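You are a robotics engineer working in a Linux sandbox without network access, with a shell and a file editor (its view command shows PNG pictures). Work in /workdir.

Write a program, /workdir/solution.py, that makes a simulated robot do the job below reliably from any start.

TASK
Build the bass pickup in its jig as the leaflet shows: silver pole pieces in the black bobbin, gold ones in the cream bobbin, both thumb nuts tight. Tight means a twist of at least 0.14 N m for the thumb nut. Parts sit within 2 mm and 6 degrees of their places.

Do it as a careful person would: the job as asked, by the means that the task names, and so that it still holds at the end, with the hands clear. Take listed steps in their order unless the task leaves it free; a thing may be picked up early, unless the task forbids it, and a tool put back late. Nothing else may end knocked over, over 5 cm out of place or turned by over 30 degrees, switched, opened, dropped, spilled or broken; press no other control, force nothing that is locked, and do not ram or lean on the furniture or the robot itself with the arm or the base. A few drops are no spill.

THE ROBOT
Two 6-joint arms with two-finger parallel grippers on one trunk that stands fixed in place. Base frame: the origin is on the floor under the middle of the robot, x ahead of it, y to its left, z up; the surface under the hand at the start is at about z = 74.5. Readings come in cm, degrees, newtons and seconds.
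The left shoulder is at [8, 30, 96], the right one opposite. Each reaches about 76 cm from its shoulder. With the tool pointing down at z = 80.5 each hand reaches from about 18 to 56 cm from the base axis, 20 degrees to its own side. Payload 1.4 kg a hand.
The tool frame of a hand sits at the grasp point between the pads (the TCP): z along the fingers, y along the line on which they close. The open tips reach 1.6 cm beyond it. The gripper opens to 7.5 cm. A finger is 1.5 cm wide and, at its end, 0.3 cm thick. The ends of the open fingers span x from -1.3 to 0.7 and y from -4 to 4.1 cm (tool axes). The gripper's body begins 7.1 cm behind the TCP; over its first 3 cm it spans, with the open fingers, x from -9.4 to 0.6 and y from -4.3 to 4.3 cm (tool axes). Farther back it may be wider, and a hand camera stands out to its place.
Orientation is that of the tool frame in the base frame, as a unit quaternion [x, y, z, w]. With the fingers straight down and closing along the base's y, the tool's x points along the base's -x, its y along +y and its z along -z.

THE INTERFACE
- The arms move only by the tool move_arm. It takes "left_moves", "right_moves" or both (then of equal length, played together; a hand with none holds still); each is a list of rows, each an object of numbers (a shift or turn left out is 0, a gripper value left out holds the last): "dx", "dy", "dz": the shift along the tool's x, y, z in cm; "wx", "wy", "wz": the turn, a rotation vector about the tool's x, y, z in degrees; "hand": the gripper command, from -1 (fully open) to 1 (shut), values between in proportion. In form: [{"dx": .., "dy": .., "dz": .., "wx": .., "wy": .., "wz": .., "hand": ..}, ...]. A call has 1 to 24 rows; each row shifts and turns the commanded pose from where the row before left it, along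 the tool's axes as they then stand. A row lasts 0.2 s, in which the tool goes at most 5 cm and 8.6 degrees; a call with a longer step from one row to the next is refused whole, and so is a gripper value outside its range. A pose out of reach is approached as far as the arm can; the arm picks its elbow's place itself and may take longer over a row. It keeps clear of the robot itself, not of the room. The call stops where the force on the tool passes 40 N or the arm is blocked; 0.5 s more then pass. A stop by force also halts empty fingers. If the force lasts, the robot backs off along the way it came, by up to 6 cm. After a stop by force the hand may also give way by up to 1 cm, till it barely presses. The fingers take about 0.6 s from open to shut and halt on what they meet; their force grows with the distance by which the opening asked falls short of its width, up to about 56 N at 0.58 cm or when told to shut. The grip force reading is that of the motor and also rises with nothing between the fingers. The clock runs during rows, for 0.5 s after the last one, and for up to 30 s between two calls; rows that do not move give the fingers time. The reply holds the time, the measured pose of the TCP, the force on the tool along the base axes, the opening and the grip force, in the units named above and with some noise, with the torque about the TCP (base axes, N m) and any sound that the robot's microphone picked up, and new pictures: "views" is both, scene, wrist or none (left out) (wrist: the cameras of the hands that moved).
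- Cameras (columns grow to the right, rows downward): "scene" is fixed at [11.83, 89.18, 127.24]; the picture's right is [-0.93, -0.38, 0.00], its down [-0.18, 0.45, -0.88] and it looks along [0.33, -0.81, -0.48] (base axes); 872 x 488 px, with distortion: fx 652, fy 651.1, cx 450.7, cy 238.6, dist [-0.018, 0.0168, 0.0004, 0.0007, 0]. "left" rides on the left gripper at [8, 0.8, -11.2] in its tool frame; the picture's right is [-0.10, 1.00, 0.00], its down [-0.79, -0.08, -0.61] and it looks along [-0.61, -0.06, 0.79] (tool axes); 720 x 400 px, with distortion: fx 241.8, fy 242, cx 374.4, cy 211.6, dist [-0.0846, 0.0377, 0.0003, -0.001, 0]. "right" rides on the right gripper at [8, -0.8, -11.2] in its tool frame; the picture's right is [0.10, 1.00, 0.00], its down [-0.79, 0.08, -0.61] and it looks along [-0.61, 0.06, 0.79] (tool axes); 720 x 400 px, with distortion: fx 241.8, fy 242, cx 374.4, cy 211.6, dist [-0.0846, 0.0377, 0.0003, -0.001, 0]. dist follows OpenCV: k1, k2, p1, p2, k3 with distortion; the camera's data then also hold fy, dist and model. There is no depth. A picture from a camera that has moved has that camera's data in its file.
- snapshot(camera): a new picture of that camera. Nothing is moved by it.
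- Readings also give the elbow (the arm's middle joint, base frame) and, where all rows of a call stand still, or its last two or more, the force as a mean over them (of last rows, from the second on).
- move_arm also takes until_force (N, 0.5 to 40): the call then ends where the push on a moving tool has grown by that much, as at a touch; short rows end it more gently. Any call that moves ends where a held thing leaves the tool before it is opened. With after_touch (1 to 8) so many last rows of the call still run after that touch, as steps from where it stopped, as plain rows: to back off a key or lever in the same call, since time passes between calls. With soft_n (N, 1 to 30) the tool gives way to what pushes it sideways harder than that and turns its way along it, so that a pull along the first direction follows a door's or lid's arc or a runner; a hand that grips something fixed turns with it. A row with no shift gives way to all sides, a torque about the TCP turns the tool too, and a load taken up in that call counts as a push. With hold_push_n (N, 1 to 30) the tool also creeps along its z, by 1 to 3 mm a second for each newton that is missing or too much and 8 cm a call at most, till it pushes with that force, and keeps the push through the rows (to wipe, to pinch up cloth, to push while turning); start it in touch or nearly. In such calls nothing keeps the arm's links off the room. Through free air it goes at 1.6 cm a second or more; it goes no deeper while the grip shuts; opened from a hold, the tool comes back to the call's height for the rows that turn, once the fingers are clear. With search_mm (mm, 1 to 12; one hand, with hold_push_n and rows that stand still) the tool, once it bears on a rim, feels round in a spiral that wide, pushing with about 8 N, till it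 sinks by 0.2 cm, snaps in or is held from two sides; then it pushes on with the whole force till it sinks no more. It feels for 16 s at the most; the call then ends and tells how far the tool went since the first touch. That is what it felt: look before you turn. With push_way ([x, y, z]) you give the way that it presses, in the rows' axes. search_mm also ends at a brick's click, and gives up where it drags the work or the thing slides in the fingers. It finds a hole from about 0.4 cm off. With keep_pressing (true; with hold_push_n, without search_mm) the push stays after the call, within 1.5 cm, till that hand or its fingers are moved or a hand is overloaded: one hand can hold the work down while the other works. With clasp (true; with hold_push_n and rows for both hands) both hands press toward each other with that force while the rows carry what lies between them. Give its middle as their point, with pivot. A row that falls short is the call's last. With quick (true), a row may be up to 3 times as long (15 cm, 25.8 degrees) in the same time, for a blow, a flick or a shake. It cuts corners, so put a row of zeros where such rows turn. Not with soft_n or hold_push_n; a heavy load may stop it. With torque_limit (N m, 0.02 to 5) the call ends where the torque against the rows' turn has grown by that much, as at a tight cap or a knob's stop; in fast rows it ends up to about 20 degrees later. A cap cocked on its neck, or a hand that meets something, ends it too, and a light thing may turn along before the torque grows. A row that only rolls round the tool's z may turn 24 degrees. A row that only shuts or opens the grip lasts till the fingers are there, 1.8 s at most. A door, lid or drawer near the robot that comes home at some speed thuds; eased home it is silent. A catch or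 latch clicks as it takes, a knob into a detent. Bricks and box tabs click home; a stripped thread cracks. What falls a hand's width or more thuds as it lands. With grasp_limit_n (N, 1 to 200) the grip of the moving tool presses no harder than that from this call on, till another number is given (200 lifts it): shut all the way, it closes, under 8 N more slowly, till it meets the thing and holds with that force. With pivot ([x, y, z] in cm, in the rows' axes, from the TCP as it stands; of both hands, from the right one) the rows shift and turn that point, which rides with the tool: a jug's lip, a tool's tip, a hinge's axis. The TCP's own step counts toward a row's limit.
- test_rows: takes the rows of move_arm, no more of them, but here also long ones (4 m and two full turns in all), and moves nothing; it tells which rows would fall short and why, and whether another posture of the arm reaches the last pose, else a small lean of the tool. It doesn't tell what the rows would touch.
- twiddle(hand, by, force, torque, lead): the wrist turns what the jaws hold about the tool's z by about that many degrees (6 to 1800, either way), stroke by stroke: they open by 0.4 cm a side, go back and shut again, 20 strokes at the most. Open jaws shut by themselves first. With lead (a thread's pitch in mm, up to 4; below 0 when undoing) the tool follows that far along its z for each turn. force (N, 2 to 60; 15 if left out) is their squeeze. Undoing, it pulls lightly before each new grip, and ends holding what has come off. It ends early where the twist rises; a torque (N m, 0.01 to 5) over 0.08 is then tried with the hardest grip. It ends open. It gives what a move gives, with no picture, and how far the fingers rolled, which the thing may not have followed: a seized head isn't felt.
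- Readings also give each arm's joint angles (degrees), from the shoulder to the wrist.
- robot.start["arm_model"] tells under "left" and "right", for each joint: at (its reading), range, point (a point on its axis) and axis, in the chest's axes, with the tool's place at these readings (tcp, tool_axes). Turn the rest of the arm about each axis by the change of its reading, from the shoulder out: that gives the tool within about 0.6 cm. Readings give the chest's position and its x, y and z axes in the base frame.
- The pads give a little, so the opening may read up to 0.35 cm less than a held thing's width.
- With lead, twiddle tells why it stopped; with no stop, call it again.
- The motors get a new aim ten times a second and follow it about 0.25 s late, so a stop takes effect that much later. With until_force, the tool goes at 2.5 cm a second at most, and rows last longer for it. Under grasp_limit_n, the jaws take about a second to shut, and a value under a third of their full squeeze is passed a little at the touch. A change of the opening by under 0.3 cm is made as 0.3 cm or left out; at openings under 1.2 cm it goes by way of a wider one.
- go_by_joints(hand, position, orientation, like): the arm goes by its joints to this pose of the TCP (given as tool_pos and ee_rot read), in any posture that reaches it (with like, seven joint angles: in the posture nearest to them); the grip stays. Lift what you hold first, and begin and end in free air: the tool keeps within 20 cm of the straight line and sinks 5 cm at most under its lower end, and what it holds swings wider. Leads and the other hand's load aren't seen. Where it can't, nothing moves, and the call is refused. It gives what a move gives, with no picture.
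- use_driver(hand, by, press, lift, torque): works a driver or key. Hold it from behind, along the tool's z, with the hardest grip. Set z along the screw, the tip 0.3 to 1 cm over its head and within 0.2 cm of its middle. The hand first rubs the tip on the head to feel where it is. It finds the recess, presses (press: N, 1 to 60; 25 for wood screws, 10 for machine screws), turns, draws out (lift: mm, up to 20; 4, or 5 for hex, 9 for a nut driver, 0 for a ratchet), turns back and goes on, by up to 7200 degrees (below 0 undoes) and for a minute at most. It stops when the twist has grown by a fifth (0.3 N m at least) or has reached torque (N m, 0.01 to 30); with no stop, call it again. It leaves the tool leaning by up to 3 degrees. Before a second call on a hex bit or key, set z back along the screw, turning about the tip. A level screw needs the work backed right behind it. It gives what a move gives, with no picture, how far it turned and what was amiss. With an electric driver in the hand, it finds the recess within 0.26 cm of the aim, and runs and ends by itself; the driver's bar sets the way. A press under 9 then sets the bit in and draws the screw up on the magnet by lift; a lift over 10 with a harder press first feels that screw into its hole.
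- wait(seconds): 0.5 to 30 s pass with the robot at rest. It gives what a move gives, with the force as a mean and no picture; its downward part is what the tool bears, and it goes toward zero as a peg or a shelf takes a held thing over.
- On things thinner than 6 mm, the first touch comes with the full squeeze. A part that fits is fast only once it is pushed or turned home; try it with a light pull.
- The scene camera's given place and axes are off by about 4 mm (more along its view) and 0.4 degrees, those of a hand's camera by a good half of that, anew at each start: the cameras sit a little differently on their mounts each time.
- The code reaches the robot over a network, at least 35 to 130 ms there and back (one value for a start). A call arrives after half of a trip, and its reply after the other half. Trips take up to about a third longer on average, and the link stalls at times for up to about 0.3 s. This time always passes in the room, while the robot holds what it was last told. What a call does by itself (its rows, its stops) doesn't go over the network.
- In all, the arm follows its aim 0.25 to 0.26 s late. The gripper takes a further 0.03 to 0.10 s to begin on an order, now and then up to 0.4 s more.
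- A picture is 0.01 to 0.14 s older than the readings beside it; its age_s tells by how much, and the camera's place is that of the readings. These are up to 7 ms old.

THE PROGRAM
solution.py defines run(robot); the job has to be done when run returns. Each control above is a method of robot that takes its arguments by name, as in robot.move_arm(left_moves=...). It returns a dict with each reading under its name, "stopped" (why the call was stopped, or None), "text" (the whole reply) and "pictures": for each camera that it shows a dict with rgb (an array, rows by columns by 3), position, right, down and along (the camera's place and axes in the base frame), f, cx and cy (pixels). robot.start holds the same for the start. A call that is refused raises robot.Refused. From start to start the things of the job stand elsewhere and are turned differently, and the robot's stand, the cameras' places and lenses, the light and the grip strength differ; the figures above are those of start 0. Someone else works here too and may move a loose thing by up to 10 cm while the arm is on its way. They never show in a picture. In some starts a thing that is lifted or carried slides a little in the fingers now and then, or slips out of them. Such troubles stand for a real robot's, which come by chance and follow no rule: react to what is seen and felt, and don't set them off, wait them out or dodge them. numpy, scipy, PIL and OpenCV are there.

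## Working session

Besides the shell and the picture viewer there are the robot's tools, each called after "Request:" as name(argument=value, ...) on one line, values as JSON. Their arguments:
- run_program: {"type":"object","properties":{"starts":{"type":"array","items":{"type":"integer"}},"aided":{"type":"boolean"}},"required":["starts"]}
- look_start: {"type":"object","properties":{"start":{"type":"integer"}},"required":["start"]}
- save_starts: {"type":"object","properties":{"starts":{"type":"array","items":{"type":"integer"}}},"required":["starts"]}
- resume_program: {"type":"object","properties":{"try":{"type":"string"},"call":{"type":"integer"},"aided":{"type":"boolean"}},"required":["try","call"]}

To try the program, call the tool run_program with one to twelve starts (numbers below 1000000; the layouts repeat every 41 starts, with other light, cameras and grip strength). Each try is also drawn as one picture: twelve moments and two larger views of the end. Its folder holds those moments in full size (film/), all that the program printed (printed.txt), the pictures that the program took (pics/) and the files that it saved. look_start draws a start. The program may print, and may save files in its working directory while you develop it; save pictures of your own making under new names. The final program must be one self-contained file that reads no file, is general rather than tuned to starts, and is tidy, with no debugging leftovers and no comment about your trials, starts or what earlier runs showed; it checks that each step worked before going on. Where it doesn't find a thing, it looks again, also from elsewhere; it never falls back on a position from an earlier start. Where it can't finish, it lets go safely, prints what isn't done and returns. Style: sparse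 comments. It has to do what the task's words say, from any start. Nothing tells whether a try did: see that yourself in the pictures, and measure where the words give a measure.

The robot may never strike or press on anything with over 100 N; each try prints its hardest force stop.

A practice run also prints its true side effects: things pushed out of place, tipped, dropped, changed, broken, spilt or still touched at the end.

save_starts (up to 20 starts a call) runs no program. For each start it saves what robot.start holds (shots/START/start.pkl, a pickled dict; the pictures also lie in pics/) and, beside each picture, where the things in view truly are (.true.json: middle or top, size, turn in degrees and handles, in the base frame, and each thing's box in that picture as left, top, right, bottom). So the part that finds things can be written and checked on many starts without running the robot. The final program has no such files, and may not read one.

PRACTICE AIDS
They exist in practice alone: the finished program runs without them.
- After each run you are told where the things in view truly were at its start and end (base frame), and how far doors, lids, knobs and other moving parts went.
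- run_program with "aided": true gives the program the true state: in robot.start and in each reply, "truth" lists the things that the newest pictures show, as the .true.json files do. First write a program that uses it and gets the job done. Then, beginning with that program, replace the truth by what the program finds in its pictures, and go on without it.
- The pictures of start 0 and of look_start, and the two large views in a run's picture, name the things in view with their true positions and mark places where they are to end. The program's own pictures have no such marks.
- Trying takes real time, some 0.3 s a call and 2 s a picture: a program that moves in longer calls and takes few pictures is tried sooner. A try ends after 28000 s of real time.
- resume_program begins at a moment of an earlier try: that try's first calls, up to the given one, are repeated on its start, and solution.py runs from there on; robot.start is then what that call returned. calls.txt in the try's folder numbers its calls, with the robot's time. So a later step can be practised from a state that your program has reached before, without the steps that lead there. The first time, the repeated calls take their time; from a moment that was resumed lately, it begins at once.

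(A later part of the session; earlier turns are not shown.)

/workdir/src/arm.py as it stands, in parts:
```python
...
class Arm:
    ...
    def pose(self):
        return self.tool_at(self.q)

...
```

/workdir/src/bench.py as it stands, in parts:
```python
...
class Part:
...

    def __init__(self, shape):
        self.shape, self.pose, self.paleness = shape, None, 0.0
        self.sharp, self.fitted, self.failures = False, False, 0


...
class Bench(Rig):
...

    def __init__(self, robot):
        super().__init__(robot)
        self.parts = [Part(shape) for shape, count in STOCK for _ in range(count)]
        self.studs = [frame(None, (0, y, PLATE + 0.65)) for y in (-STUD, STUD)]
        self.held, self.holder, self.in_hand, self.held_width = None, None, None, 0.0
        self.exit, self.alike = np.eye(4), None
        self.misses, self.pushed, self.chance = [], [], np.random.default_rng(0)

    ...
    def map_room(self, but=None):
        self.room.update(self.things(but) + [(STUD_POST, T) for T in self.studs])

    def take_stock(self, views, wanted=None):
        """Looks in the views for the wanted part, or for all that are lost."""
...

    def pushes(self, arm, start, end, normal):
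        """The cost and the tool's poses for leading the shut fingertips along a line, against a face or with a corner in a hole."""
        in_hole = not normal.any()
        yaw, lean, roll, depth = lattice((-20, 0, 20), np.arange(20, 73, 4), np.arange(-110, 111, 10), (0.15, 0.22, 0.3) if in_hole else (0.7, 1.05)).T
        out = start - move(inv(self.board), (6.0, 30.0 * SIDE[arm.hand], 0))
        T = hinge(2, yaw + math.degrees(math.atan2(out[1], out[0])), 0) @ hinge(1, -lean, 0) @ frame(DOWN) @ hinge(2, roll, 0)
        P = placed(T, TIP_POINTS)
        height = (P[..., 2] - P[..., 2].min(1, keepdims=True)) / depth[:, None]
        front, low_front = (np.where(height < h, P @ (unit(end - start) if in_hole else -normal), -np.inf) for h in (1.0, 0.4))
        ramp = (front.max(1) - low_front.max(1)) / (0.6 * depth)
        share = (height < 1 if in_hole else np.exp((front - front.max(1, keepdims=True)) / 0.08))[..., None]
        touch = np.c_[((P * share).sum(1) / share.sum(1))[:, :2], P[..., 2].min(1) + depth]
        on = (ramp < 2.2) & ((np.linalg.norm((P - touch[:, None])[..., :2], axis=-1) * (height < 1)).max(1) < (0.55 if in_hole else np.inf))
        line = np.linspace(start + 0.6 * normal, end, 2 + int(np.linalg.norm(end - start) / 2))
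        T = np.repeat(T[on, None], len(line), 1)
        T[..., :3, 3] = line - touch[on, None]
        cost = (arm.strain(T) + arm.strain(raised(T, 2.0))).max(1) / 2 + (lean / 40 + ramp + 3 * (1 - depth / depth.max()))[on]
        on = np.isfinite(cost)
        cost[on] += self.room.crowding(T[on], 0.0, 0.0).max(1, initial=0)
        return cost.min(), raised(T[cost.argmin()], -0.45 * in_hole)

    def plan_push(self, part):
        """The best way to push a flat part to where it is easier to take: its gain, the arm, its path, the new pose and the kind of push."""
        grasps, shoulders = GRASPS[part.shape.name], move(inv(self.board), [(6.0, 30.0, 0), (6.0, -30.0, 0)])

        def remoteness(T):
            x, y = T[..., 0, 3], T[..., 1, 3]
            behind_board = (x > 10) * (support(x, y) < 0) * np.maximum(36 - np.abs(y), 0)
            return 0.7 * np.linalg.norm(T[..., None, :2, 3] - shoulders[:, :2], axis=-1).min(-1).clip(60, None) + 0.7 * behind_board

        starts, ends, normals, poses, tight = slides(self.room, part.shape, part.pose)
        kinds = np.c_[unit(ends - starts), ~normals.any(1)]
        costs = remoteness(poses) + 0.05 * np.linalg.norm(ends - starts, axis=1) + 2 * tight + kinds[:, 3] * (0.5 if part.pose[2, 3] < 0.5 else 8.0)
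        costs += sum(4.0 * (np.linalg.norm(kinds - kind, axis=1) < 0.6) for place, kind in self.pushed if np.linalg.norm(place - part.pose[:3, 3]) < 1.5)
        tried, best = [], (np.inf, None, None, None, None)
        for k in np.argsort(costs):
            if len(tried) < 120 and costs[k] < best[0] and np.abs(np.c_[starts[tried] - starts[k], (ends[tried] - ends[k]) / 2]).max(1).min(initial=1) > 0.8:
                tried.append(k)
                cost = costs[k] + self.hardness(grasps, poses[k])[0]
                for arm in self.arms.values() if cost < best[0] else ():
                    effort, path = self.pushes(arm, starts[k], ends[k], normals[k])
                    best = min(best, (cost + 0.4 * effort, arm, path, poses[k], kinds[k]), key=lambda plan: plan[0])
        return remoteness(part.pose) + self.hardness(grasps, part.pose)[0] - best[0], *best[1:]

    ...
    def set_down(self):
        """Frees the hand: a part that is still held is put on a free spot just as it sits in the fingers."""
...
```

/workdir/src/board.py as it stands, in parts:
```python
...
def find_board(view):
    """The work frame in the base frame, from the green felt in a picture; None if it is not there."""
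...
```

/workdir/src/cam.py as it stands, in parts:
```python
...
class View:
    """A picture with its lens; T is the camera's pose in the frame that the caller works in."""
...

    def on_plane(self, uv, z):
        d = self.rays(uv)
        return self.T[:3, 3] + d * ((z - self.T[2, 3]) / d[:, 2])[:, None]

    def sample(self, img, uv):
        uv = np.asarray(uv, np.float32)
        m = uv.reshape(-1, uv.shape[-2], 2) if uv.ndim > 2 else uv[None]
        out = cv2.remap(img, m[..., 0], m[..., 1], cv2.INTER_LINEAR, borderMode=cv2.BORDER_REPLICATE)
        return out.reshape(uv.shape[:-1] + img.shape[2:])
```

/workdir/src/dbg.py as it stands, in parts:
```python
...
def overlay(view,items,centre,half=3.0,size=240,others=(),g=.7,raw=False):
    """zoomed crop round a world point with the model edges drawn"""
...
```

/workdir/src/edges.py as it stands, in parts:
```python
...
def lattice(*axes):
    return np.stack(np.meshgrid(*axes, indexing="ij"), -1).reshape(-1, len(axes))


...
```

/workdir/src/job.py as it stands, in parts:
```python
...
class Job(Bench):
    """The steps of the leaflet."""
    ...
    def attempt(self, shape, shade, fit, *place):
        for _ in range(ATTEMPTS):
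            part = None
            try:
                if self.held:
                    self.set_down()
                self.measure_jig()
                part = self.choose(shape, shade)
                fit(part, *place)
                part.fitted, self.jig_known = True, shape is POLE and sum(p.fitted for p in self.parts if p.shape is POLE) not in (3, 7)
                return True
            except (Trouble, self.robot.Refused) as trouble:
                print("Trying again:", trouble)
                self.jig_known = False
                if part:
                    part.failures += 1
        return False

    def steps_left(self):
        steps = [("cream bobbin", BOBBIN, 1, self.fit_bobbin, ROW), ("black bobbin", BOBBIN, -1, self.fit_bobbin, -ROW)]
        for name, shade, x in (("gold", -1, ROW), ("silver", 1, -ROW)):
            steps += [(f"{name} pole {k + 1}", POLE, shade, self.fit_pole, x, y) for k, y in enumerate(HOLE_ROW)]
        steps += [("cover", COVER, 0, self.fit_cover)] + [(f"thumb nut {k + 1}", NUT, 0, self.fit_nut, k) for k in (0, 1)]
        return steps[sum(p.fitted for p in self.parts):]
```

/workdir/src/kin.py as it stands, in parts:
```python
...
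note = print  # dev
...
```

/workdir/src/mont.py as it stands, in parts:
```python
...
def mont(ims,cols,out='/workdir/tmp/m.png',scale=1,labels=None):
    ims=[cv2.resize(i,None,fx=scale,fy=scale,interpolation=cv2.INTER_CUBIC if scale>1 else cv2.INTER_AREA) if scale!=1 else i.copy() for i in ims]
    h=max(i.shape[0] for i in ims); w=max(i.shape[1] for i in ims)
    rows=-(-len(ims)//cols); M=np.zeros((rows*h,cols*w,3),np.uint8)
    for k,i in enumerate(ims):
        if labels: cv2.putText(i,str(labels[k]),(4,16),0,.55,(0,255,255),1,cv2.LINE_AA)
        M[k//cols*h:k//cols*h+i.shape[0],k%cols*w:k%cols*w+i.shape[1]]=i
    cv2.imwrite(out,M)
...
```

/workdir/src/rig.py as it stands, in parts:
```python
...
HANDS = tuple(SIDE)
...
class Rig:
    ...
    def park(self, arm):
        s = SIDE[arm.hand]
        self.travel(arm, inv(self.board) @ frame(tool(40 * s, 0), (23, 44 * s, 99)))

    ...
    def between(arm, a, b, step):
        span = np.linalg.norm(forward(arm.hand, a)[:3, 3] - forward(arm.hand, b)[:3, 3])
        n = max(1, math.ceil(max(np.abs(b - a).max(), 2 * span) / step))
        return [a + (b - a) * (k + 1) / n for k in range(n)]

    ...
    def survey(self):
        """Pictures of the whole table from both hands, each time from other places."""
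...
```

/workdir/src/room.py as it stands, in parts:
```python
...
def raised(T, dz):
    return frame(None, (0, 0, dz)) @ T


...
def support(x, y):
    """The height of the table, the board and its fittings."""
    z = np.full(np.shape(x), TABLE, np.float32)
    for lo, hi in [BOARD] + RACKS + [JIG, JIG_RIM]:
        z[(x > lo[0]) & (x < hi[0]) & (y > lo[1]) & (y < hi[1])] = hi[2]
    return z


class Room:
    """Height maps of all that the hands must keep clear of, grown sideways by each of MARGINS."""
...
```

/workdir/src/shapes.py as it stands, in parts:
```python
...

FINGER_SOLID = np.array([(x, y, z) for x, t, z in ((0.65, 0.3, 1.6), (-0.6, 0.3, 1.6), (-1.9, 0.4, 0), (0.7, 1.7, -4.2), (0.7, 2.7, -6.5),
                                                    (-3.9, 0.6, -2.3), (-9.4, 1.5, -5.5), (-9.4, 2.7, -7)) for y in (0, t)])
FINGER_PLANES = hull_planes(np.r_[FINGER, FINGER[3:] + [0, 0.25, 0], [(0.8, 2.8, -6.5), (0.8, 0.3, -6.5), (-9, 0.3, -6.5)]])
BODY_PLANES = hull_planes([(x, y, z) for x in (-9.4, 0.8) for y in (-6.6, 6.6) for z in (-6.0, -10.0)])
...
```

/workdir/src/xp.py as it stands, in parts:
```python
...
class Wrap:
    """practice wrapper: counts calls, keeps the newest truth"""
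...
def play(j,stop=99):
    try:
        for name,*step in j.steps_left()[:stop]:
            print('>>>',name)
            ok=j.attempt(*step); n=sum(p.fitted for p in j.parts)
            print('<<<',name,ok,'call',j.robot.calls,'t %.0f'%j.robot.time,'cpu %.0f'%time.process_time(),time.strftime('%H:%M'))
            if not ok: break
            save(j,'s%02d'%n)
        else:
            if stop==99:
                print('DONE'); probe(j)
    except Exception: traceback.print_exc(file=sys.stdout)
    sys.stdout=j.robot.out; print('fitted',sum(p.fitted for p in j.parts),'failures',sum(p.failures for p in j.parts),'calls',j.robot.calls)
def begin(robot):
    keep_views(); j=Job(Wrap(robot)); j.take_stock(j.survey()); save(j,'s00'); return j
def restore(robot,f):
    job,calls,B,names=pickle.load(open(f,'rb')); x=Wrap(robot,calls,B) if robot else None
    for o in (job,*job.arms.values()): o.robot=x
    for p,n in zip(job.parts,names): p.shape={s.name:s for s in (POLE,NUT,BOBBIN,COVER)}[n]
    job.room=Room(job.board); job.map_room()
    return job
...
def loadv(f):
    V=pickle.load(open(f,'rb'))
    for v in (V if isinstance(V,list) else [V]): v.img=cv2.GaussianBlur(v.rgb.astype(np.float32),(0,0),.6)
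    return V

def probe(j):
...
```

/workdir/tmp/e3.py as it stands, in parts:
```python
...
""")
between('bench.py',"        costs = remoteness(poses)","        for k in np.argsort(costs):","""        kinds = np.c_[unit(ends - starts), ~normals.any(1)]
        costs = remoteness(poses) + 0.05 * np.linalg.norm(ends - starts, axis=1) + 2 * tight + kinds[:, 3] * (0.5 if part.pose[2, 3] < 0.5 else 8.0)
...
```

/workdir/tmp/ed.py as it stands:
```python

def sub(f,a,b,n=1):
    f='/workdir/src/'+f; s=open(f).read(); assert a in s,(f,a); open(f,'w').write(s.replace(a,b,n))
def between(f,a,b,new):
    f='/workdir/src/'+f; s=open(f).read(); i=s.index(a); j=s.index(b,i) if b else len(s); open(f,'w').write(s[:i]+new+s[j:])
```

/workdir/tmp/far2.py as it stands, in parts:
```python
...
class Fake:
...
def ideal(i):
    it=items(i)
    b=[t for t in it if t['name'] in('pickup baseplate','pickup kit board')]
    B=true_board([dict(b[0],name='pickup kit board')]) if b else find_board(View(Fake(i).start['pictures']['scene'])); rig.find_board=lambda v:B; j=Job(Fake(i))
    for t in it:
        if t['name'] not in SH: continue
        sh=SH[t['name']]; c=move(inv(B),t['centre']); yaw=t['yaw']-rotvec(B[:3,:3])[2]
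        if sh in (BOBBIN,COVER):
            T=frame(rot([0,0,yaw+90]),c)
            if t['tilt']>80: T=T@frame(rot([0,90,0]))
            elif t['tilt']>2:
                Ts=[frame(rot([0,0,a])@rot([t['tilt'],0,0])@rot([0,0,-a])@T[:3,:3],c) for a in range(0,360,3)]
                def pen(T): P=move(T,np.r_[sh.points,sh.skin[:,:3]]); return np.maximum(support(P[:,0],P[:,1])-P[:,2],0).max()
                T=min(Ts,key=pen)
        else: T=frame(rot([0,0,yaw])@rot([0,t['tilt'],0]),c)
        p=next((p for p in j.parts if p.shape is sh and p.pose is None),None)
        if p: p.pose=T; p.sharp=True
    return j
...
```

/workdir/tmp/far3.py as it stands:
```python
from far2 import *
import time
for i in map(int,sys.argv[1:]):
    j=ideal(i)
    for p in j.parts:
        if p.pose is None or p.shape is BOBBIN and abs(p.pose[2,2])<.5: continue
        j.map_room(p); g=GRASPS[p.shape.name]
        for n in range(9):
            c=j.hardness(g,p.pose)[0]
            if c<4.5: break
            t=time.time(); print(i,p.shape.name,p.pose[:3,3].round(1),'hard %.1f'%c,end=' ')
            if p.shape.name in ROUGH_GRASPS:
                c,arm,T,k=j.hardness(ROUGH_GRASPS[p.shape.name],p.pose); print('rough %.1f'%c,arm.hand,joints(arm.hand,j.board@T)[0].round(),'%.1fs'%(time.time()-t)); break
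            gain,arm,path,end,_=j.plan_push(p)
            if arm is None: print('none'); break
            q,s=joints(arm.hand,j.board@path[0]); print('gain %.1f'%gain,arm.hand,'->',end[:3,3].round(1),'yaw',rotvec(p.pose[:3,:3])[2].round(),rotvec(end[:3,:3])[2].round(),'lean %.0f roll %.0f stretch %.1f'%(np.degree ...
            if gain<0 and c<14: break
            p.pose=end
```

```bash
cd /workdir/tmp; cat > e1.py <<'EOF'
from ed import *
sub('rig.py','''    def __init__(self, robot):
        self.robot = robot
        self.board = find_board(View(robot.start["pictures"]["scene"]))
        self.room = Room(self.board)
''','''    def __init__(self, robot, board):
        self.robot, self.board, self.room = robot, board, Room(board)
''')
sub('bench.py','''    def __init__(self, robot):
        super().__init__(robot)''','''    def __init__(self, robot, board):
        super().__init__(robot, board)''')
sub('job.py','except (Trouble, self.robot.Refused) as trouble:','except (Trouble, ValueError, self.robot.Refused) as trouble:')
open('/workdir/src/job.py','a').write('''
    def clear_hands(self):
        for _ in range(3):
            try:
                if self.held:
                    self.set_down()
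                for hand in sorted(self.busy):
                    self.park(self.arms[hand])
                return
            except (Trouble, ValueError, self.robot.Refused) as trouble:
                print("On the way out:", trouble)

    def build(self):
        self.take_stock(self.survey())
        for _, *step in self.steps_left():
            if not self.attempt(*step):
                break
        self.clear_hands()
        return [name for name, *_ in self.steps_left()]


def locate_board(robot):
    """Seeks the board with the fixed camera, and then with all cameras while the hands rise and draw aside."""
    board = find_board(View(robot.start["pictures"]["scene"]))
    for _ in range(3):
        if board is None:
            robot.move_arm(left_moves=[{"dy": 2.5, "dz": -1.0}] * 2, right_moves=[{"dy": -2.5, "dz": -1.0}] * 2)
            boards = (find_board(View(robot.snapshot(camera=name)["pictures"][name])) for name in ("scene", *HANDS))
            board = next((found for found in boards if found is not None), None)
    return board


def run(robot):
    board = locate_board(robot)
    undone = ["the board with the jig was not found"] if board is None else Job(robot, board).build()
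    print("Not done: " + ", ".join(undone) if undone else "The pickup is built and both thumb nuts are tight.")
''')
sub('xp.py','j=Job(Wrap(robot));','w=Wrap(robot); j=Job(w,locate_board(w));')
sub('xp.py',"    job.room=Room(job.board); job.map_room()","    job.__dict__.setdefault('pushed',[]); job.room=Room(job.board); job.map_room()")
sub('xp.py',"print('DONE'); probe(j)","print('DONE')")
sub('xp.py',"    except Exception: traceback.print_exc(file=sys.stdout)\n    sys.stdout=j","        if stop==99: j.clear_hands()\n    except Exception: traceback.print_exc(file=sys.stdout)\n    sys.stdout=j")
sub('../tmp/far2.py',"rig.find_board=lambda v:B; j=Job(Fake(i))","j=Job(Fake(i),B)")
between('shapes.py','FINGER_SOLID =','FINGER_PLANES =','')
between('cam.py','    def on_plane','    def sample','')
EOF
python e1.py; grep -n "on_plane\|FINGER_SOLID" ../src/*.py
cat > /workdir/src/build.py <<'EOF'
import ast,re,sys
ORDER='kin cam edges board arm shapes room detect plan rig bench job'.split()
HEAD='''"""Builds the bass pickup in its jig: bobbins, pole pieces, cover and thumb nuts.

The hand cameras find themselves from the board's edges, which also teaches each arm where it truly is.
Parts are found and measured by fitting their outlines to the pictures. Lengths are in cm, angles in degrees.
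"""
import math

import cv2
import numpy as np
from scipy.spatial import ConvexHull
from scipy.spatial.transform import Rotation

'''
out=''
for name in ORDER:
    src=open(f'/workdir/src/{name}.py').read(); lines=src.split('\n'); drop=set()
    for n in ast.walk(ast.parse(src)):
        if isinstance(n,(ast.Import,ast.ImportFrom)) or isinstance(n,ast.Expr) and isinstance(n.value,ast.Call) and getattr(n.value.func,'id','')=='note':
            drop|=set(range(n.lineno-1,n.end_lineno))
    text='\n'.join(l for k,l in enumerate(lines) if k not in drop and not l.endswith('# dev')).strip('\n')
    out+=('\n\n\n' if out else '')+text
out=HEAD+re.sub(r'\n{4,}','\n\n\n',out)+'\n'
tree=ast.parse(out); compile(out,'solution','exec')
for f in ast.walk(tree):
    if isinstance(f,ast.FunctionDef):
        names=[n for n in ast.walk(f) if isinstance(n,ast.Name)]
        un={n.id for n in names if isinstance(n.ctx,ast.Store)}|{a.arg for a in f.args.args}
        un-={n.id for n in names if isinstance(n.ctx,ast.Load)}|{'_','self'}
        if un: print('unused in',f.name,un)
defs=[n.name for n in ast.walk(tree) if isinstance(n,(ast.FunctionDef,ast.ClassDef))]+[n.id for s in tree.body if isinstance(s,ast.Assign) for t in s.targets for n in ast.walk(t) if isinstance(n,ast.Name)]
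defs+=[n.attr for n in ast.walk(tree) if isinstance(n,ast.Attribute) and isinstance(n.ctx,ast.Store)]
used={n.id for n in ast.walk(tree) if isinstance(n,ast.Name) and isinstance(n.ctx,ast.Load)}|{n.attr for n in ast.walk(tree) if isinstance(n,ast.Attribute) and isinstance(n.ctx,ast.Load)}
print('unused',set(defs)-used-{'run','__init__'}); print([w for w in ('note(','truth','DEBUG','open(') if w in out], len(out.split('\n')),'lines; longest',max(map(len,out.split('\n'))))
open(sys.argv[1] if len(sys.argv)>1 else '/workdir/tmp/built.py','w').write(out)
EOF
cd /workdir/tmp; python ../src/build.py; python -c "import built"
```

```text
unused in engage {'share', 'left'}
unused set()
[] 2001 lines; longest 160
```

```bash
cd /workdir/tmp; cat > e2.py <<'EOF'
from ed import *
sub('bench.py','def pushes(self, arm, start, end, normal):','def pushes(self, arm, start, end, normal, flattest):')
sub('bench.py','lattice((-20, 0, 20), np.arange(20, 73, 4)','lattice(range(-45, 46, 15), np.arange(20, 73, 4)')
sub('bench.py','on = (ramp < 2.2) &','on = (ramp < flattest) &')
sub('bench.py','''        return cost.min(), raised(T[cost.argmin()], -0.45 * in_hole)''','''        return (cost.min(), raised(T[cost.argmin()], -0.45 * in_hole)) if on.any() else (np.inf, None)''')
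sub('bench.py','''        tried, best = [], (np.inf, None, None, None, None)
''','''        # A sloping finger presses the part down, and felt then holds it fast.
        flattest = 0.25 if support(*part.pose[:2, 3]) > -0.5 else 1.0
        tried, best = [], (np.inf, None, None, None, None)
''')
sub('bench.py','self.pushes(arm, starts[k], ends[k], normals[k])','self.pushes(arm, starts[k], ends[k], normals[k], flattest)')
EOF
python e2.py; (timeout 550 python far3.py 6 18 25 27 38 > f1.txt 2>&1 &) ; timeout 550 python far3.py 4 23 19 29 33 > f2.txt 2>&1; sleep 5; cat f1.txt f2.txt | cut -c1-220
```

```text
6 bobbin [11.7  3.6  0.6] hard 14.0 gain -1.7 left -> [12.6  3.8  0.6] yaw 18.0 -7.0 lean 56 roll -90 stretch 44.4 g [ 0.28 -0.78  0.56] tip 0.20 hard 14.0 19.0s
6 bobbin [12.6  3.8  0.6] hard 14.0 gain -2.0 left -> [12.   1.4  0.6] yaw -7.0 1.0 lean 48 roll 106 stretch 48.8 g [-0.25  0.7   0.67] tip 0.20 hard 14.0 19.0s
6 bobbin [12.   1.4  0.6] hard 14.0 gain -1.8 left -> [11.7 -1.8  0.6] yaw 1.0 12.0 lean 48 roll 86 stretch 49.1 g [0.   0.74 0.67] tip 0.20 hard 14.0 18.7s
6 bobbin [11.7 -1.8  0.6] hard 14.0 gain -1.3 right -> [10.6  5.1  0.6] yaw 12.0 -10.0 lean 48 roll -89 stretch 49.3 g [ 0.13 -0.73  0.67] tip 0.55 hard 14.0 17.2s
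6 bobbin [10.6  5.1  0.6] hard 14.0 gain 6.8 left -> [ 7.  26.7  0.6] yaw -10.0 12.0 lean 48 roll -55 stretch 50.9 g [ 0.25 -0.7   0.67] tip 0.64 hard 0.7 15.5s
18 bobbin [ 9.7 10.9  0.6] hard 14.0 gain 8.4 left -> [ 5.2 26.4  0.6] yaw -68.0 -169.0 lean 52 roll -55 stretch 47.1 g [ 0.27 -0.74  0.62] tip 0.64 hard 0.5 14.1s
25 bobbin [8.2 9.8 0.6] hard 14.0 gain 1.7 left -> [ 5.8 26.9  0.6] yaw 137.0 6.0 lean 48 roll 31 stretch 50.7 g [0.7  0.25 0.67] tip 0.57 hard 1.9 15.6s
27 bobbin [11.2 -0.9  0.6] hard 14.0 gain 13.4 left -> [ 7.7 -6.2  0.6] yaw 84.0 32.0 lean 44 roll 86 stretch 48.2 g [0.   0.69 0.72] tip 0.20 hard 0.7 1.3s
38 bobbin [12.7  2.9  0.6] hard 14.0 gain 10.2 left -> [12.2 -4.2  0.6] yaw 173.0 -165.0 lean 44 roll 96 stretch 47.4 g [-0.12  0.68  0.72] tip 0.20 hard 4.2 1.5s
38 pole [-3.   9.2  1.1] hard 6.9 rough 1.6 left [-24.  60.  62.  47. -28. -67.] 0.2s
4 cover [  8.9 -15.    1. ] hard 6.1 gain 4.8 right -> [  6.6 -23.    1. ] yaw -98.0 -126.0 lean 48 roll 64 stretch 50.8 g [0.13 0.73 0.67] tip 1.03 hard 1.4 4.8s
4 bobbin [15.4  9.6 -0.3] hard 14.0 gain 11.0 left -> [15.7 29.6 -0.3] yaw -1.0 -1.0 lean 56 roll -67 stretch 49.6 g [ 0.28 -0.78  0.56] tip -0.33 hard 14.0 3.4s
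4 bobbin [15.7 29.6 -0.3] hard 14.0 gain 2.4 left -> [15.3 36.  -0.3] yaw -1.0 7.0 lean 48 roll -96 stretch 48.8 g [-0.13 -0.73  0.67] tip -0.70 hard 14.0 7.3s
4 bobbin [15.3 36.  -0.3] hard 14.0 gain 16.3 left -> [-2.2 35.5 -0.3] yaw 7.0 -76.0 lean 52 roll 82 stretch 49.3 g [0.39 0.68 0.62] tip -0.26 hard 0.4 8.3s
23 bobbin [15.5  3.4 -0.3] hard 14.0 gain 10.5 left -> [16.7 25.4 -0.3] yaw 177.0 177.0 lean 56 roll -78 stretch 50.0 g [ 0.28 -0.78  0.56] tip -0.33 hard 14.0 3.1s
23 bobbin [16.7 25.4 -0.3] hard 14.0 gain 1.9 left -> [16.1 34.2 -0.3] yaw 177.0 -169.0 lean 52 roll -86 stretch 49.0 g [ 0.   -0.79  0.62] tip -0.35 hard 14.0 12.2s
23 bobbin [16.1 34.2 -0.3] hard 14.0 gain 15.6 left -> [-4.6 36.6 -0.3] yaw -169.0 -101.0 lean 52 roll 82 stretch 49.8 g [0.39 0.68 0.62] tip -0.26 hard 0.1 4.4s
19 bobbin [14.3 15.6  0.3] hard 14.0 gain 25.2 left -> [14.7 36.1 -0.2] yaw -0.0 0.0 lean 44 roll 41 stretch 49.0 g [0.6  0.35 0.72] tip 0.07 hard 1.2 3.5s
29 cover [ 11.9 -17.5   1. ] hard 14.0 gain 7.4 right -> [ 10.7 -26.3   1. ] yaw 18.0 8.0 lean 60 roll 77 stretch 48.9 g [0.3  0.81 0.5 ] tip 1.03 hard 5.6 10.2s
29 cover [ 10.7 -26.3   1. ] hard 5.6 gain 3.9 right -> [  5.7 -18.9   1. ] yaw 8.0 18.0 lean 68 roll -80 stretch 50.7 g [ 0.   -0.93  0.37] tip 1.38 hard 1.3 4.7s
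29 bobbin [14.3 17.7  0.4] hard 14.0 gain -1.0 left -> [14.5 22.2 -0.1] yaw -7.0 -4.0 lean 64 roll -77 stretch 50.8 g [ 0.31 -0.84  0.44] tip 0.36 hard 14.0 11.7s
29 bobbin [14.5 22.2 -0.1] hard 14.0 gain -0.9 left -> [14.8 26.7 -0.1] yaw -4.0 -4.0 lean 64 roll -77 stretch 50.4 g [ 0.31 -0.84  0.44] tip -0.04 hard 14.0 12.2s
29 bobbin [14.8 26.7 -0.1] hard 14.0 gain -1.6 left -> [15.  30.2 -0.1] yaw -4.0 -4.0 lean 64 roll -68 stretch 50.6 g [ 0.31 -0.84  0.44] tip -0.04 hard 14.0 14.6s
29 bobbin [15.  30.2 -0.1] hard 14.0 gain -5.3 left -> [14.6 27.7 -0.1] yaw -4.0 -1.0 lean 60 roll 77 stretch 50.3 g [0.3  0.81 0.5 ] tip -0.04 hard 14.0 22.7s
29 bobbin [14.6 27.7 -0.1] hard 14.0 gain -2.3 left -> [14.9 30.6 -0.1] yaw -1.0 9.0 lean 64 roll -68 stretch 50.4 g [ 0.31 -0.84  0.44] tip -0.04 hard 14.0 17.3s
29 bobbin [14.9 30.6 -0.1] hard 14.0 gain -5.5 left -> [14.7 28.1 -0.1] yaw 9.0 5.0 lean 60 roll 77 stretch 50.3 g [0.3  0.81 0.5 ] tip -0.04 hard 14.0 23.2s
29 bobbin [14.7 28.1 -0.1] hard 14.0 gain -5.6 left -> [15.  25.6 -0.1] yaw 5.0 5.0 lean 64 roll 77 stretch 49.2 g [0.31 0.84 0.44] tip -0.04 hard 14.0 19.3s
29 bobbin [15.  25.6 -0.1] hard 14.0 gain -1.9 left -> [14.7 28.6 -0.1] yaw 5.0 5.0 lean 64 roll -68 stretch 50.9 g [ 0.31 -0.84  0.44] tip -0.04 hard 14.0 13.0s
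29 bobbin [14.7 28.6 -0.1] hard 14.0 gain -5.6 left -> [14.5 26.1 -0.1] yaw 5.0 -0.0 lean 64 roll 77 stretch 49.9 g [0.31 0.84 0.44] tip -0.04 hard 14.0 20.9s
33 cover [12.4 -4.9  1. ] hard 14.0 gain -1.2 right -> [11.9 -2.5  1. ] yaw -12.0 -10.0 lean 60 roll -87 stretch 46.3 g [ 0.   -0.87  0.5 ] tip 1.03 hard 14.0 18.2s
33 cover [11.9 -2.5  1. ] hard 14.0 gain 10.9 left -> [ 10.3 -11.    1. ] yaw -10.0 7.0 lean 52 roll 87 stretch 49.8 g [0.   0.79 0.62] tip 1.38 hard 2.9 5.0s
33 bobbin [14.7 13.3  0.3] hard 14.0 gain 9.1 left -> [14.7 31.2 -0.2] yaw 165.0 -179.0 lean 52 roll 48 stretch 50.6 g [0.51 0.6  0.62] tip 0.21 hard 14.0 5.5s
33 bobbin [14.7 31.2 -0.2] hard 14.0 gain 8.7 left -> [14.1 36.2 -0.2] yaw -179.0 -176.0 lean 48 roll 9 stretch 50.6 g [0.73 0.13 0.67] tip -0.26 hard 5.0 3.5s
33 bobbin [14.1 36.2 -0.2] hard 5.0 gain 6.9 left -> [ 2.1 34.5 -0.2] yaw -176.0 94.0 lean 48 roll 83 stretch 48.6 g [0.37 0.64 0.67] tip -0.26 hard 0.6 10.8s
```

```bash
cd /workdir; ./lg 059_start23 "found bobbin|push|Trying|hard" 170; ./lg 059_start29 "found bobbin|push|Trying|hard" 170; ./lg 059_start33 "found bobbin|push|Trying|hard" 170; ./lg 059_start25 "found bobbin|found nut|push|Trying|hard" 170 | head -20
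```

```text
== 059_start23
found bobbin [15.55  3.43 -0.19] [ 0.04 -0.01  1.  ] 0.42 TRUE[-0.05 -0.03 -0.11] t0 y-3 #47
found bobbin [-11.51  32.     0.46] [0.07 0.18 0.98] -0.48 TRUE[0.01 0.   0.04] t10 y3 #47
found bobbin [15.55  3.44 -0.2 ] [0.04 0.01 1.  ] 0.58 TRUE[-0.05 -0.04 -0.1 ] t0 y-3 #51
hard 14.0
push bobbin [15.55  3.44 -0.2 ] yaw -5 gain 13.7 left [14.62 25.41 -0.28] 2 [-0.28  0.78 -0.56] [-1.07 21.97] 1.0
  push from [-0.51 -0.89 -0.19  0.26 -0.19  0.69] [-21.41  84.17  35.86   3.07   4.39 -66.9 ] TRUE[-0.05 -0.04 -0.1 ] t0 y-3 #61
  push to [-0.15 -1.19 -0.61  0.35 -0.58  0.44] [  0.36  68.96  68.96 -13.82 -13.81 -79.6 ] TRUE[ 0.48 -1.01 -0.02] t0 y-6 #64
found bobbin [15.16 24.38 -0.2 ] [ 0.06 -0.    1.  ] 0.78 TRUE[-0.16  0.02 -0.1 ] t0 y-6 #69
hard 14.0
push bobbin [15.16 24.38 -0.2 ] yaw -6 gain 4.4 left [15.12 33.24 -0.27] 7 [-0.    0.79 -0.62] [1.03 9.54] 0.0
  push from [-0.    0.51 -0.04 -0.14 -0.   -0.13] [-10.54  73.59  60.06  -5.02   5.38 -85.9 ] TRUE[-0.16  0.02 -0.1 ] t0 y-6 #76
  push to [ 0.03  0.12 -0.3   0.16 -0.45 -0.03] [ -0.76  74.69  58.02  -4.49  -2.29 -92.1 ] TRUE[ 0.88 -0.44 -0.03] t0 y-5 #78
found bobbin [16.06 32.85 -0.22] [0.05 0.   1.  ] 0.86 TRUE[-0.06 -0.05 -0.08] t0 y-5 #83
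hard 14.0
push bobbin [16.06 32.85 -0.22] yaw -6 gain -1.3 left [15.59 35.07 -0.31] -29 [-0.41 -0.72 -0.56] [-1.58  2.55] 1.0
  push from [ 0.11 -0.09 -0.1   0.1  -0.04  0.12] [ 3.21 72.81 58.38 -5.31 17.9  72.3 ] TRUE[-0.06  0.15 -0.08] t0 y-4 #90
  push to [-0.46 -1.4  -0.22  0.46 -0.24  0.62] [  5.94  69.31  65.93 -10.98  15.11  71.1 ] TRUE[ 0.21 -1.27  0.01] t0 y-7 #91
found bobbin [15.93 33.84 -0.24] [0.05 0.   1.  ] 0.92 TRUE[-0.13 -0.04 -0.06] t0 y-7 #96
hard 14.0
push bobbin [15.93 33.84 -0.24] yaw -8 gain -0.4 left [16.   36.21 -0.32] -15 [-0.27 -0.74 -0.62] [-0.44  3.04] 0.0
  push from [-0.03 -0.37  0.12  0.07  0.06  0.05] [ 1.17 74.78 53.77  1.48 18.09 84.6 ] TRUE[-0.13 -0.04 -0.06] t0 y-7 #103
  push to [-0.03 -0.61 -0.47  0.31 -0.39  0.33] [ 4.11 74.08 55.01  0.01 15.4  82.3 ] TRUE[-0.2  -0.61  0.02] t0 y-6 #104
found bobbin [15.95 35.71 -0.23] [ 0.05 -0.    1.  ] 0.94 TRUE[-0.15 -0.11 -0.07] t0 y-6 #109
hard 14.0
push bobbin [15.95 35.71 -0.23] yaw -7 gain 16.5 left [ 3.47 33.01 -0.3 ] -84 [-0.28 -0.78 -0.56] [-15.    -0.18] 1.0
  push from [ 0.05 -0.18 -0.19  0.09 -0.06  0.26] [ 5.74 72.3  60.92 -7.48 17.51 82.1 ] TRUE[-0.15 -0.11 -0.07] t0 y-6 #116
  push to [-0.01 -0.22  0.    0.17 -0.08  0.01] [  7.6   48.82 115.86 -39.01  16.1   81.1 ] TRUE[11.83  2.49  0.  ] t0 y-13 #118
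found bobbin [15.44 35.54 -0.24] [ 0.04 -0.    1.  ] 1.00 TRUE[-0.14 -0.04 -0.06] t0 y-13 #123
hard 14.0
push bobbin [15.44 35.54 -0.24] yaw -14 gain 13.2 left [ 3.22 34.34 -0.3 ] 90 [-0.28 -0.78 -0.56] [-14.41   1.57] 1.0
  push from [ 0.17 -0.06  0.05  0.07  0.03  0.31] [ 5.7  70.14 65.43 -9.68 17.8  82.2 ] TRUE[-0.14 -0.04 -0.06] t0 y-13 #130
  push to [ 0.05 -0.13  0.14  0.08 -0.06 -0.06] [  9.97  48.93 116.06 -39.58  14.29  79.7 ] TRUE[11.48  1.06  0.  ] t0 y-20 #132
found bobbin [14.94 35.47 -0.26] [ 0.03 -0.01  1.  ] 1.03 TRUE[-0.24 -0.07 -0.04] t0 y-20 #137
hard 14.0
push bobbin [14.94 35.47 -0.26] yaw -20 gain 9.2 left [-2.6  34.43 -0.31] 87 [-0.39 -0.68 -0.62] [-19.42   1.81] 1.0
  push from [-0.02 -0.29  0.03  0.01  0.01  0.28] [ 6.04 69.52 61.84 -1.58 16.61 73.29] TRUE[-0.14 -0.07 -0.04] t0 y-19 #144
  push to [ 0.07  0.31 -0.06  0.16  0.03  0.02] [ 12.19  40.57 127.   -37.91  11.89  69.  ] TRUE[-8.9  -2.43  0.81] t10 y3 #147
found bobbin [ 16.27 -24.82  -0.28] [-0.02 -0.04  1.  ] 0.69 TRUE[-2.47 60.22 -0.02] t0 y-33 #152
hard 14.0
push bobbin [ 16.27 -24.82  -0.28] yaw -33 gain -inf
== 059_start29
found bobbin [-18.38  13.18  -0.28] [-0.   -0.01  1.  ] -0.67 TRUE[-0.02 -0.08 -0.02] t0 y-66 #47
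found bobbin [16.2  17.87 -0.23] [0.15 0.02 0.99] 0.27 TRUE[-1.9  -0.17  0.63] t23 y-7 #47
hard 14.0
push cover [ 11.93 -17.52   0.99] yaw 18 gain 9.8 right [  2.26 -30.83   0.98] -14 [-0.28 -0.78 -0.56] [-11.27 -12.73] 1.0
  push from [-0.08 -0.49 -0.18  0.15 -0.1   0.25] [ 3.14 70.72 60.3  -6.9  16.61 78.9 ] TRUE[-0.03  0.02  0.01] t0 y19 #58
  push to [-0.01  0.02 -0.02  0.07  0.15  0.04] [-12.39  51.56 100.68 -23.41  29.01  89.3 ] TRUE[ 9.44 13.13  0.02] t0 y18 #60
hard 14.0
push cover [ 11.75 -17.67   0.98] yaw 17 gain 10.0 right [  1.25 -15.23   0.97] 50 [-0.28 -0.78 -0.56] [-11.46   1.  ] 1.0
  push from [-0.07 -0.05 -0.    0.04 -0.06  0.31] [  7.72  66.95  67.74 -10.18  16.6   79.1 ] TRUE[-0.05 -0.03  0.02] t0 y18 #72
  push to [-0.2  -0.29 -0.03  0.21  0.    0.03] [ 11.12  48.97 108.59 -33.61  13.71  76.9 ] TRUE[10.15 -2.47  0.03] t0 y19 #74
hard 14.0
push cover [ 11.45 -17.66   0.99] yaw 18 gain 11.8 right [  6.98 -20.61   0.98] 8 [-0.16 -0.89 -0.44] [-4.88 -3.61] 0.0
  push from [-0.07 -0.44 -0.08  0.16 -0.07  0.27] [ 6.9  87.62 34.59 -6.41 17.4  86.1 ] TRUE[-0.05 -0.04  0.01] t0 y19 #87
  push to [ 0.03 -1.46  0.35  0.55  0.33  0.89] [  3.81  71.67  68.3  -24.69  20.5   87.8 ] TRUE[3.52 2.31 0.02] t0 y18 #88
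hard 5.055630472965781
push cover [ 10.12 -18.16   0.99] yaw 18 gain 4.7 right [  4.29 -18.44   0.99] 29 [-0.14  0.82 -0.56] [-6.57  0.07] 0.0
  push from [-0.1   0.37 -0.11 -0.02 -0.08 -0.31] [  7.88  80.17  42.69   2.2  -18.11 -95.7 ] TRUE[-0.02 -0.04  0.01] t0 y18 #100
  push to [ 0.32 -1.   -0.33  0.5  -0.12  0.6 ] [  8.85  62.99  78.11 -17.09 -18.99 -96.6 ] TRUE[5.01 0.24 0.01] t0 y19 #101
hard 4.182036217593095
found bobbin [16.2  17.37 -0.25] [ 0.08 -0.    1.  ] 0.38 TRUE[-1.9   0.33  0.65] t23 y-7 #112
hard 14.0
push bobbin [16.2  17.37 -0.25] yaw -2 gain -inf
== 059_start33
found bobbin [-12.79   7.63   0.58] [ 0.   -0.01  1.  ] -0.77 TRUE[-0.01 -0.03  0.02] t0 y-66 #41
found bobbin [14.64 13.2   0.46] [ 0.41 -0.03  0.91] 0.00 TRUE[ 0.06  0.1  -0.16] t37 y-6 #41
hard 14.0
push cover [12.43 -4.92  1.  ] yaw -12 gain 10.6 right [  3.45 -21.63   0.97] -5 [-0.53 -0.64 -0.56] [ -8.66 -16.91] 1.0
  push from [ 0.21 -0.37 -0.12  0.15 -0.03  0.34] [18.66 69.1  60.53 -2.58 16.49 63.7 ] TRUE[-0.03  0.02 -0.  ] t0 y-12 #52
  push to [-0.25 -0.03  0.05 -0.03  0.28 -0.09] [  1.32  48.12 104.67 -20.11  30.    75.8 ] TRUE[ 8.55 16.03  0.03] t0 y-11 #55
hard 14.0
push cover [12.08 -5.48  0.99] yaw -11 gain 6.4 right [  3.65 -21.92   0.96] -4 [-0.53 -0.64 -0.56] [ -8.13 -16.62] 1.0
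  push from [ 0.02 -0.26 -0.03  0.1  -0.02  0.33] [18.4  67.78 63.18 -3.71 16.4  63.9 ] TRUE[ 0.02 -0.02  0.01] t0 y-11 #67
  push to [-0.28 -0.24  0.19  0.05  0.29  0.07] [  1.01  48.3  104.02 -19.79  30.01  75.9 ] TRUE[ 8.05 15.82  0.04] t0 y-11 #70
hard 14.0
push cover [11.76 -6.02  1.  ] yaw -10 gain 7.1 right [  2.19 -13.28   0.97] -68 [-0.28 -0.78 -0.56] [-12.45  -6.41] 1.0
  push from [ 0.06 -0.47 -0.    0.12 -0.03  0.35] [17.58 70.62 60.37 -4.12 15.79 83.4 ] TRUE[ 0.04 -0.08  0.  ] t0 y-11 #82
  push to [-0.02 -0.28 -0.04  0.07  0.27  0.06] [ 14.4   47.41 112.1  -31.6   18.3   85.3 ] TRUE[9.11 6.98 0.03] t0 y-13 #84
hard 14.0
push cover [11.37 -6.28  1.  ] yaw -13 gain 7.7 right [ 11.39 -14.63   0.96] 11 [-0.28 -0.78 -0.56] [-2.09 -9.37] 0.0
  push from [-0.14  0.33  0.02 -0.07 -0.17 -0.24] [24.75 82.6  36.01  8.81 15.41 82.8 ] TRUE[-0.07 -0.02  0.  ] t0 y-13 #99
  push to [ 0.54 -1.27  0.65  0.16  0.71  0.66] [16.79 66.02 69.8  -8.3  22.2  88.  ] TRUE[-0.29  7.23  0.04] t0 y-12 #101
hard 14.0
push cover [11.17 -7.39  0.99] yaw -12 gain 9.8 right [  3.47 -21.95   0.97] -5 [-0.51 -0.6  -0.62] [ -7.4  -14.75] 1.0
  push from [-0.07 -0.06  0.02  0.03 -0.01  0.27] [21.99 66.87 62.1   0.8  -4.   49.2 ] TRUE[ 0.03 -0.01  0.01] t0 y-12 #113
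  push to [-0.02  0.04  0.2   0.11  0.32  0.08] [  7.6   46.97 104.37 -20.87   7.39  58.19] TRUE[ 7.43 14.05  0.03] t0 y-11 #115
hard 14.0
push cover [10.95 -7.88  0.99] yaw -11 gain 11.7 right [  8.24 -16.42   0.97] -5 [-0.28  0.78 -0.56] [-3.28 -9.01] 0.0
  push from [ 0.32 -0.91  0.07  0.26  0.07  0.38] [ 19.74  82.52  36.1    5.69   1.6  -66.9 ] TRUE[-0.05 -0.02  0.01] t0 y-11 #127
  push to [ 0.45 -1.01  0.3   0.23  0.49  0.48] [ 11.82  65.49  71.89 -12.51   8.4  -62.5 ] TRUE[2.36 7.72 0.03] t0 y-10 #129
hard 14.0
push cover [10.62 -8.69  1.  ] yaw -10 gain 9.7 right [ 8.22 -9.25  0.96] -7 [-0.3  -0.81 -0.5 ] [-3.05 -0.31] 0.0
  push from [-0.15  0.29 -0.04 -0.13 -0.05 -0.15] [16.5  80.66 44.02 -0.88 18.   83.3 ] TRUE[-0.02 -0.01 -0.  ] t0 y-10 #141
  push to [ 0.2  -1.37 -0.09  0.44 -0.12  0.84] [ 16.97  71.21  63.22 -12.29  17.59  83.1 ] TRUE[1.98 0.45 0.04] t0 y-10 #142
hard 14.0
push cover [10.29 -8.74  0.99] yaw -10 gain 9.6 right [ 8.26 -8.02  0.97] 1 [-0.3  -0.81 -0.5 ] [-2.76  1.35] 0.0
  push from [ 0.    0.17 -0.08 -0.07 -0.06 -0.15] [16.5  76.2  52.88 -5.41 17.7  83.  ] TRUE[-0.09 -0.06  0.01] t0 y-10 #154
  push to [-0.05 -0.99 -0.36  0.46 -0.08  0.66] [ 18.61  70.07  64.9  -12.7   15.5   81.9 ] TRUE[ 1.64 -0.58  0.03] t0 y-9 #155
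found bobbin [14.25 13.25  0.2 ] [-1.    0.04  0.02] 0.64 TRUE[0.45 0.05 0.1 ] t36 y-5 #162
hard 14.0
== 059_start25
found bobbin [8.29 9.84 0.67] [ 0.01 -0.01  1.  ] 0.63 TRUE[-0.09 -0.04 -0.07] t0 y-43 #44
found bobbin [-13.    35.08  -0.27] [-0.01  0.02  1.  ] -0.72 TRUE[-0.   -0.08 -0.03] t0 y-52 #44
found nut [ -0.54 -27.27   0.98] [0.49 0.87 0.06] 0.00 TRUE[-0.06 -0.03  0.12] t90 y60 #44
found nut [ -0.15 -22.78   1.01] [-0.04 -1.    0.04] 0.00 TRUE[-0.15 -0.02  0.09] t90 y89 #44
found bobbin [8.26 9.86 0.69] [-0. -0.  1.] 1.03 TRUE[-0.06 -0.06 -0.09] t0 y-43 #49
hard 14.0
push bobbin [8.26 9.86 0.69] yaw -42 gain 7.8 left [-0.23 24.39  0.67] 22 [-0.28  0.78 -0.56] [-9.48 14.71] 1.0
  push from [-0.14 -0.28  0.07  0.27  0.06  0.23] [-15.75  71.31  60.82  -8.19 -17.29 -81.7 ] TRUE[ 0.04 -0.06 -0.09] t0 y-43 #60
  push to [-0.18  0.18 -0.34  0.06 -0.45 -0.15] [ -0.56  51.03 105.19 -27.8  -29.61 -91.7 ] TRUE[  8.33 -14.39  -0.07] t0 y-40 #62
found bobbin [8.11 9.99 0.66] [ 0.01 -0.01  1.  ] 0.69 TRUE[-0.01  0.01 -0.06] t0 y-40 #67
hard 14.0
push bobbin [8.11 9.99 0.66] yaw -40 gain 6.6 left [-0.31 13.14  0.64] 63 [-0.28  0.78 -0.56] [-12.8    2.27] 1.0
  push from [ 0.05 -0.54  0.    0.21 -0.01  0.32] [-14.34  72.6   58.    -6.8  -17.21 -81.8 ] TRUE[-0.01  0.01 -0.06] t0 y-40 #74
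  push to [-0.28  0.23 -0.44 -0.15 -0.03 -0.13] [-15.48  49.99 109.12 -34.7  -16.7  -80.9 ] TRUE[ 8.21 -3.14 -0.04] t0 y-38 #76
found bobbin [ 7.98 10.05  0.67] [ 0. -0.  1.] 0.62 TRUE[-0.08 -0.05 -0.07] t0 y-38 #81
hard 14.0
push bobbin [ 7.98 10.05  0.67] yaw -37 gain 4.5 left [ 5.79 10.67  0.66] 2 [-0.14 -0.82 -0.56] [-4.03  2.21] 0.0
  push from [ 0.1  -0.12 -0.09 -0.04 -0.12 -0.06] [-11.4   81.58  41.82  -0.88  -3.61  77.9 ] TRUE[-0.08 -0.05 -0.07] t0 y-38 #88
  push to [-0.24 -1.06 -0.16  0.31 -0.14  0.67] [ -9.89  68.49  68.66 -15.57  -5.11  77.1 ] TRUE[ 1.91 -0.27 -0.06] t0 y-32 #89
```

```bash
cd /workdir/tmp; ls ../runs/059_start29/*.view | sed 's/.*v0*//; s/.view//' | tr '\n' ' '; echo; ls ../runs/059_start33/*.view | sed 's/.*v0*//; s/.view//' | tr '\n' ' '; echo;  cat > q.py <<'EOF'
import sys; sys.path.insert(0,'/workdir/src')
from xp import *
L=[('059_start29',(14.3,17.7,.4),(110,112)),('059_start33',(14.7,13.3,.3),(160,162)),('059_start23',(16.3,-24.8,0),(150,152))]
import glob
ims=[]
for run,c,ks in L:
    fs=sorted(glob.glob(f'/workdir/runs/{run}/v*.view')); fs=[f for f in fs if int(f[-9:-5])<=ks[1]][-2:]
    for f in fs: ims.append(overlay(loadv(f)[0],[],c,7,420,raw=True))
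mont(ims,3)
EOF
python q.py
```

```text
iew iew iew iew iew iew iew iew iew iew iew iew iew iew iew iew iew iew iew iew iew iew iew iew iew iew iew iew iew iew iew iew iew iew iew iew iew iew iew iew iew iew iew iew iew iew iew 
iew iew iew iew iew iew iew iew iew iew iew iew iew iew iew iew iew iew iew iew iew iew iew iew iew iew iew iew iew iew iew iew iew iew iew iew iew iew iew iew iew iew iew iew iew iew iew iew iew iew iew iew iew iew iew iew iew iew iew iew iew iew 
```

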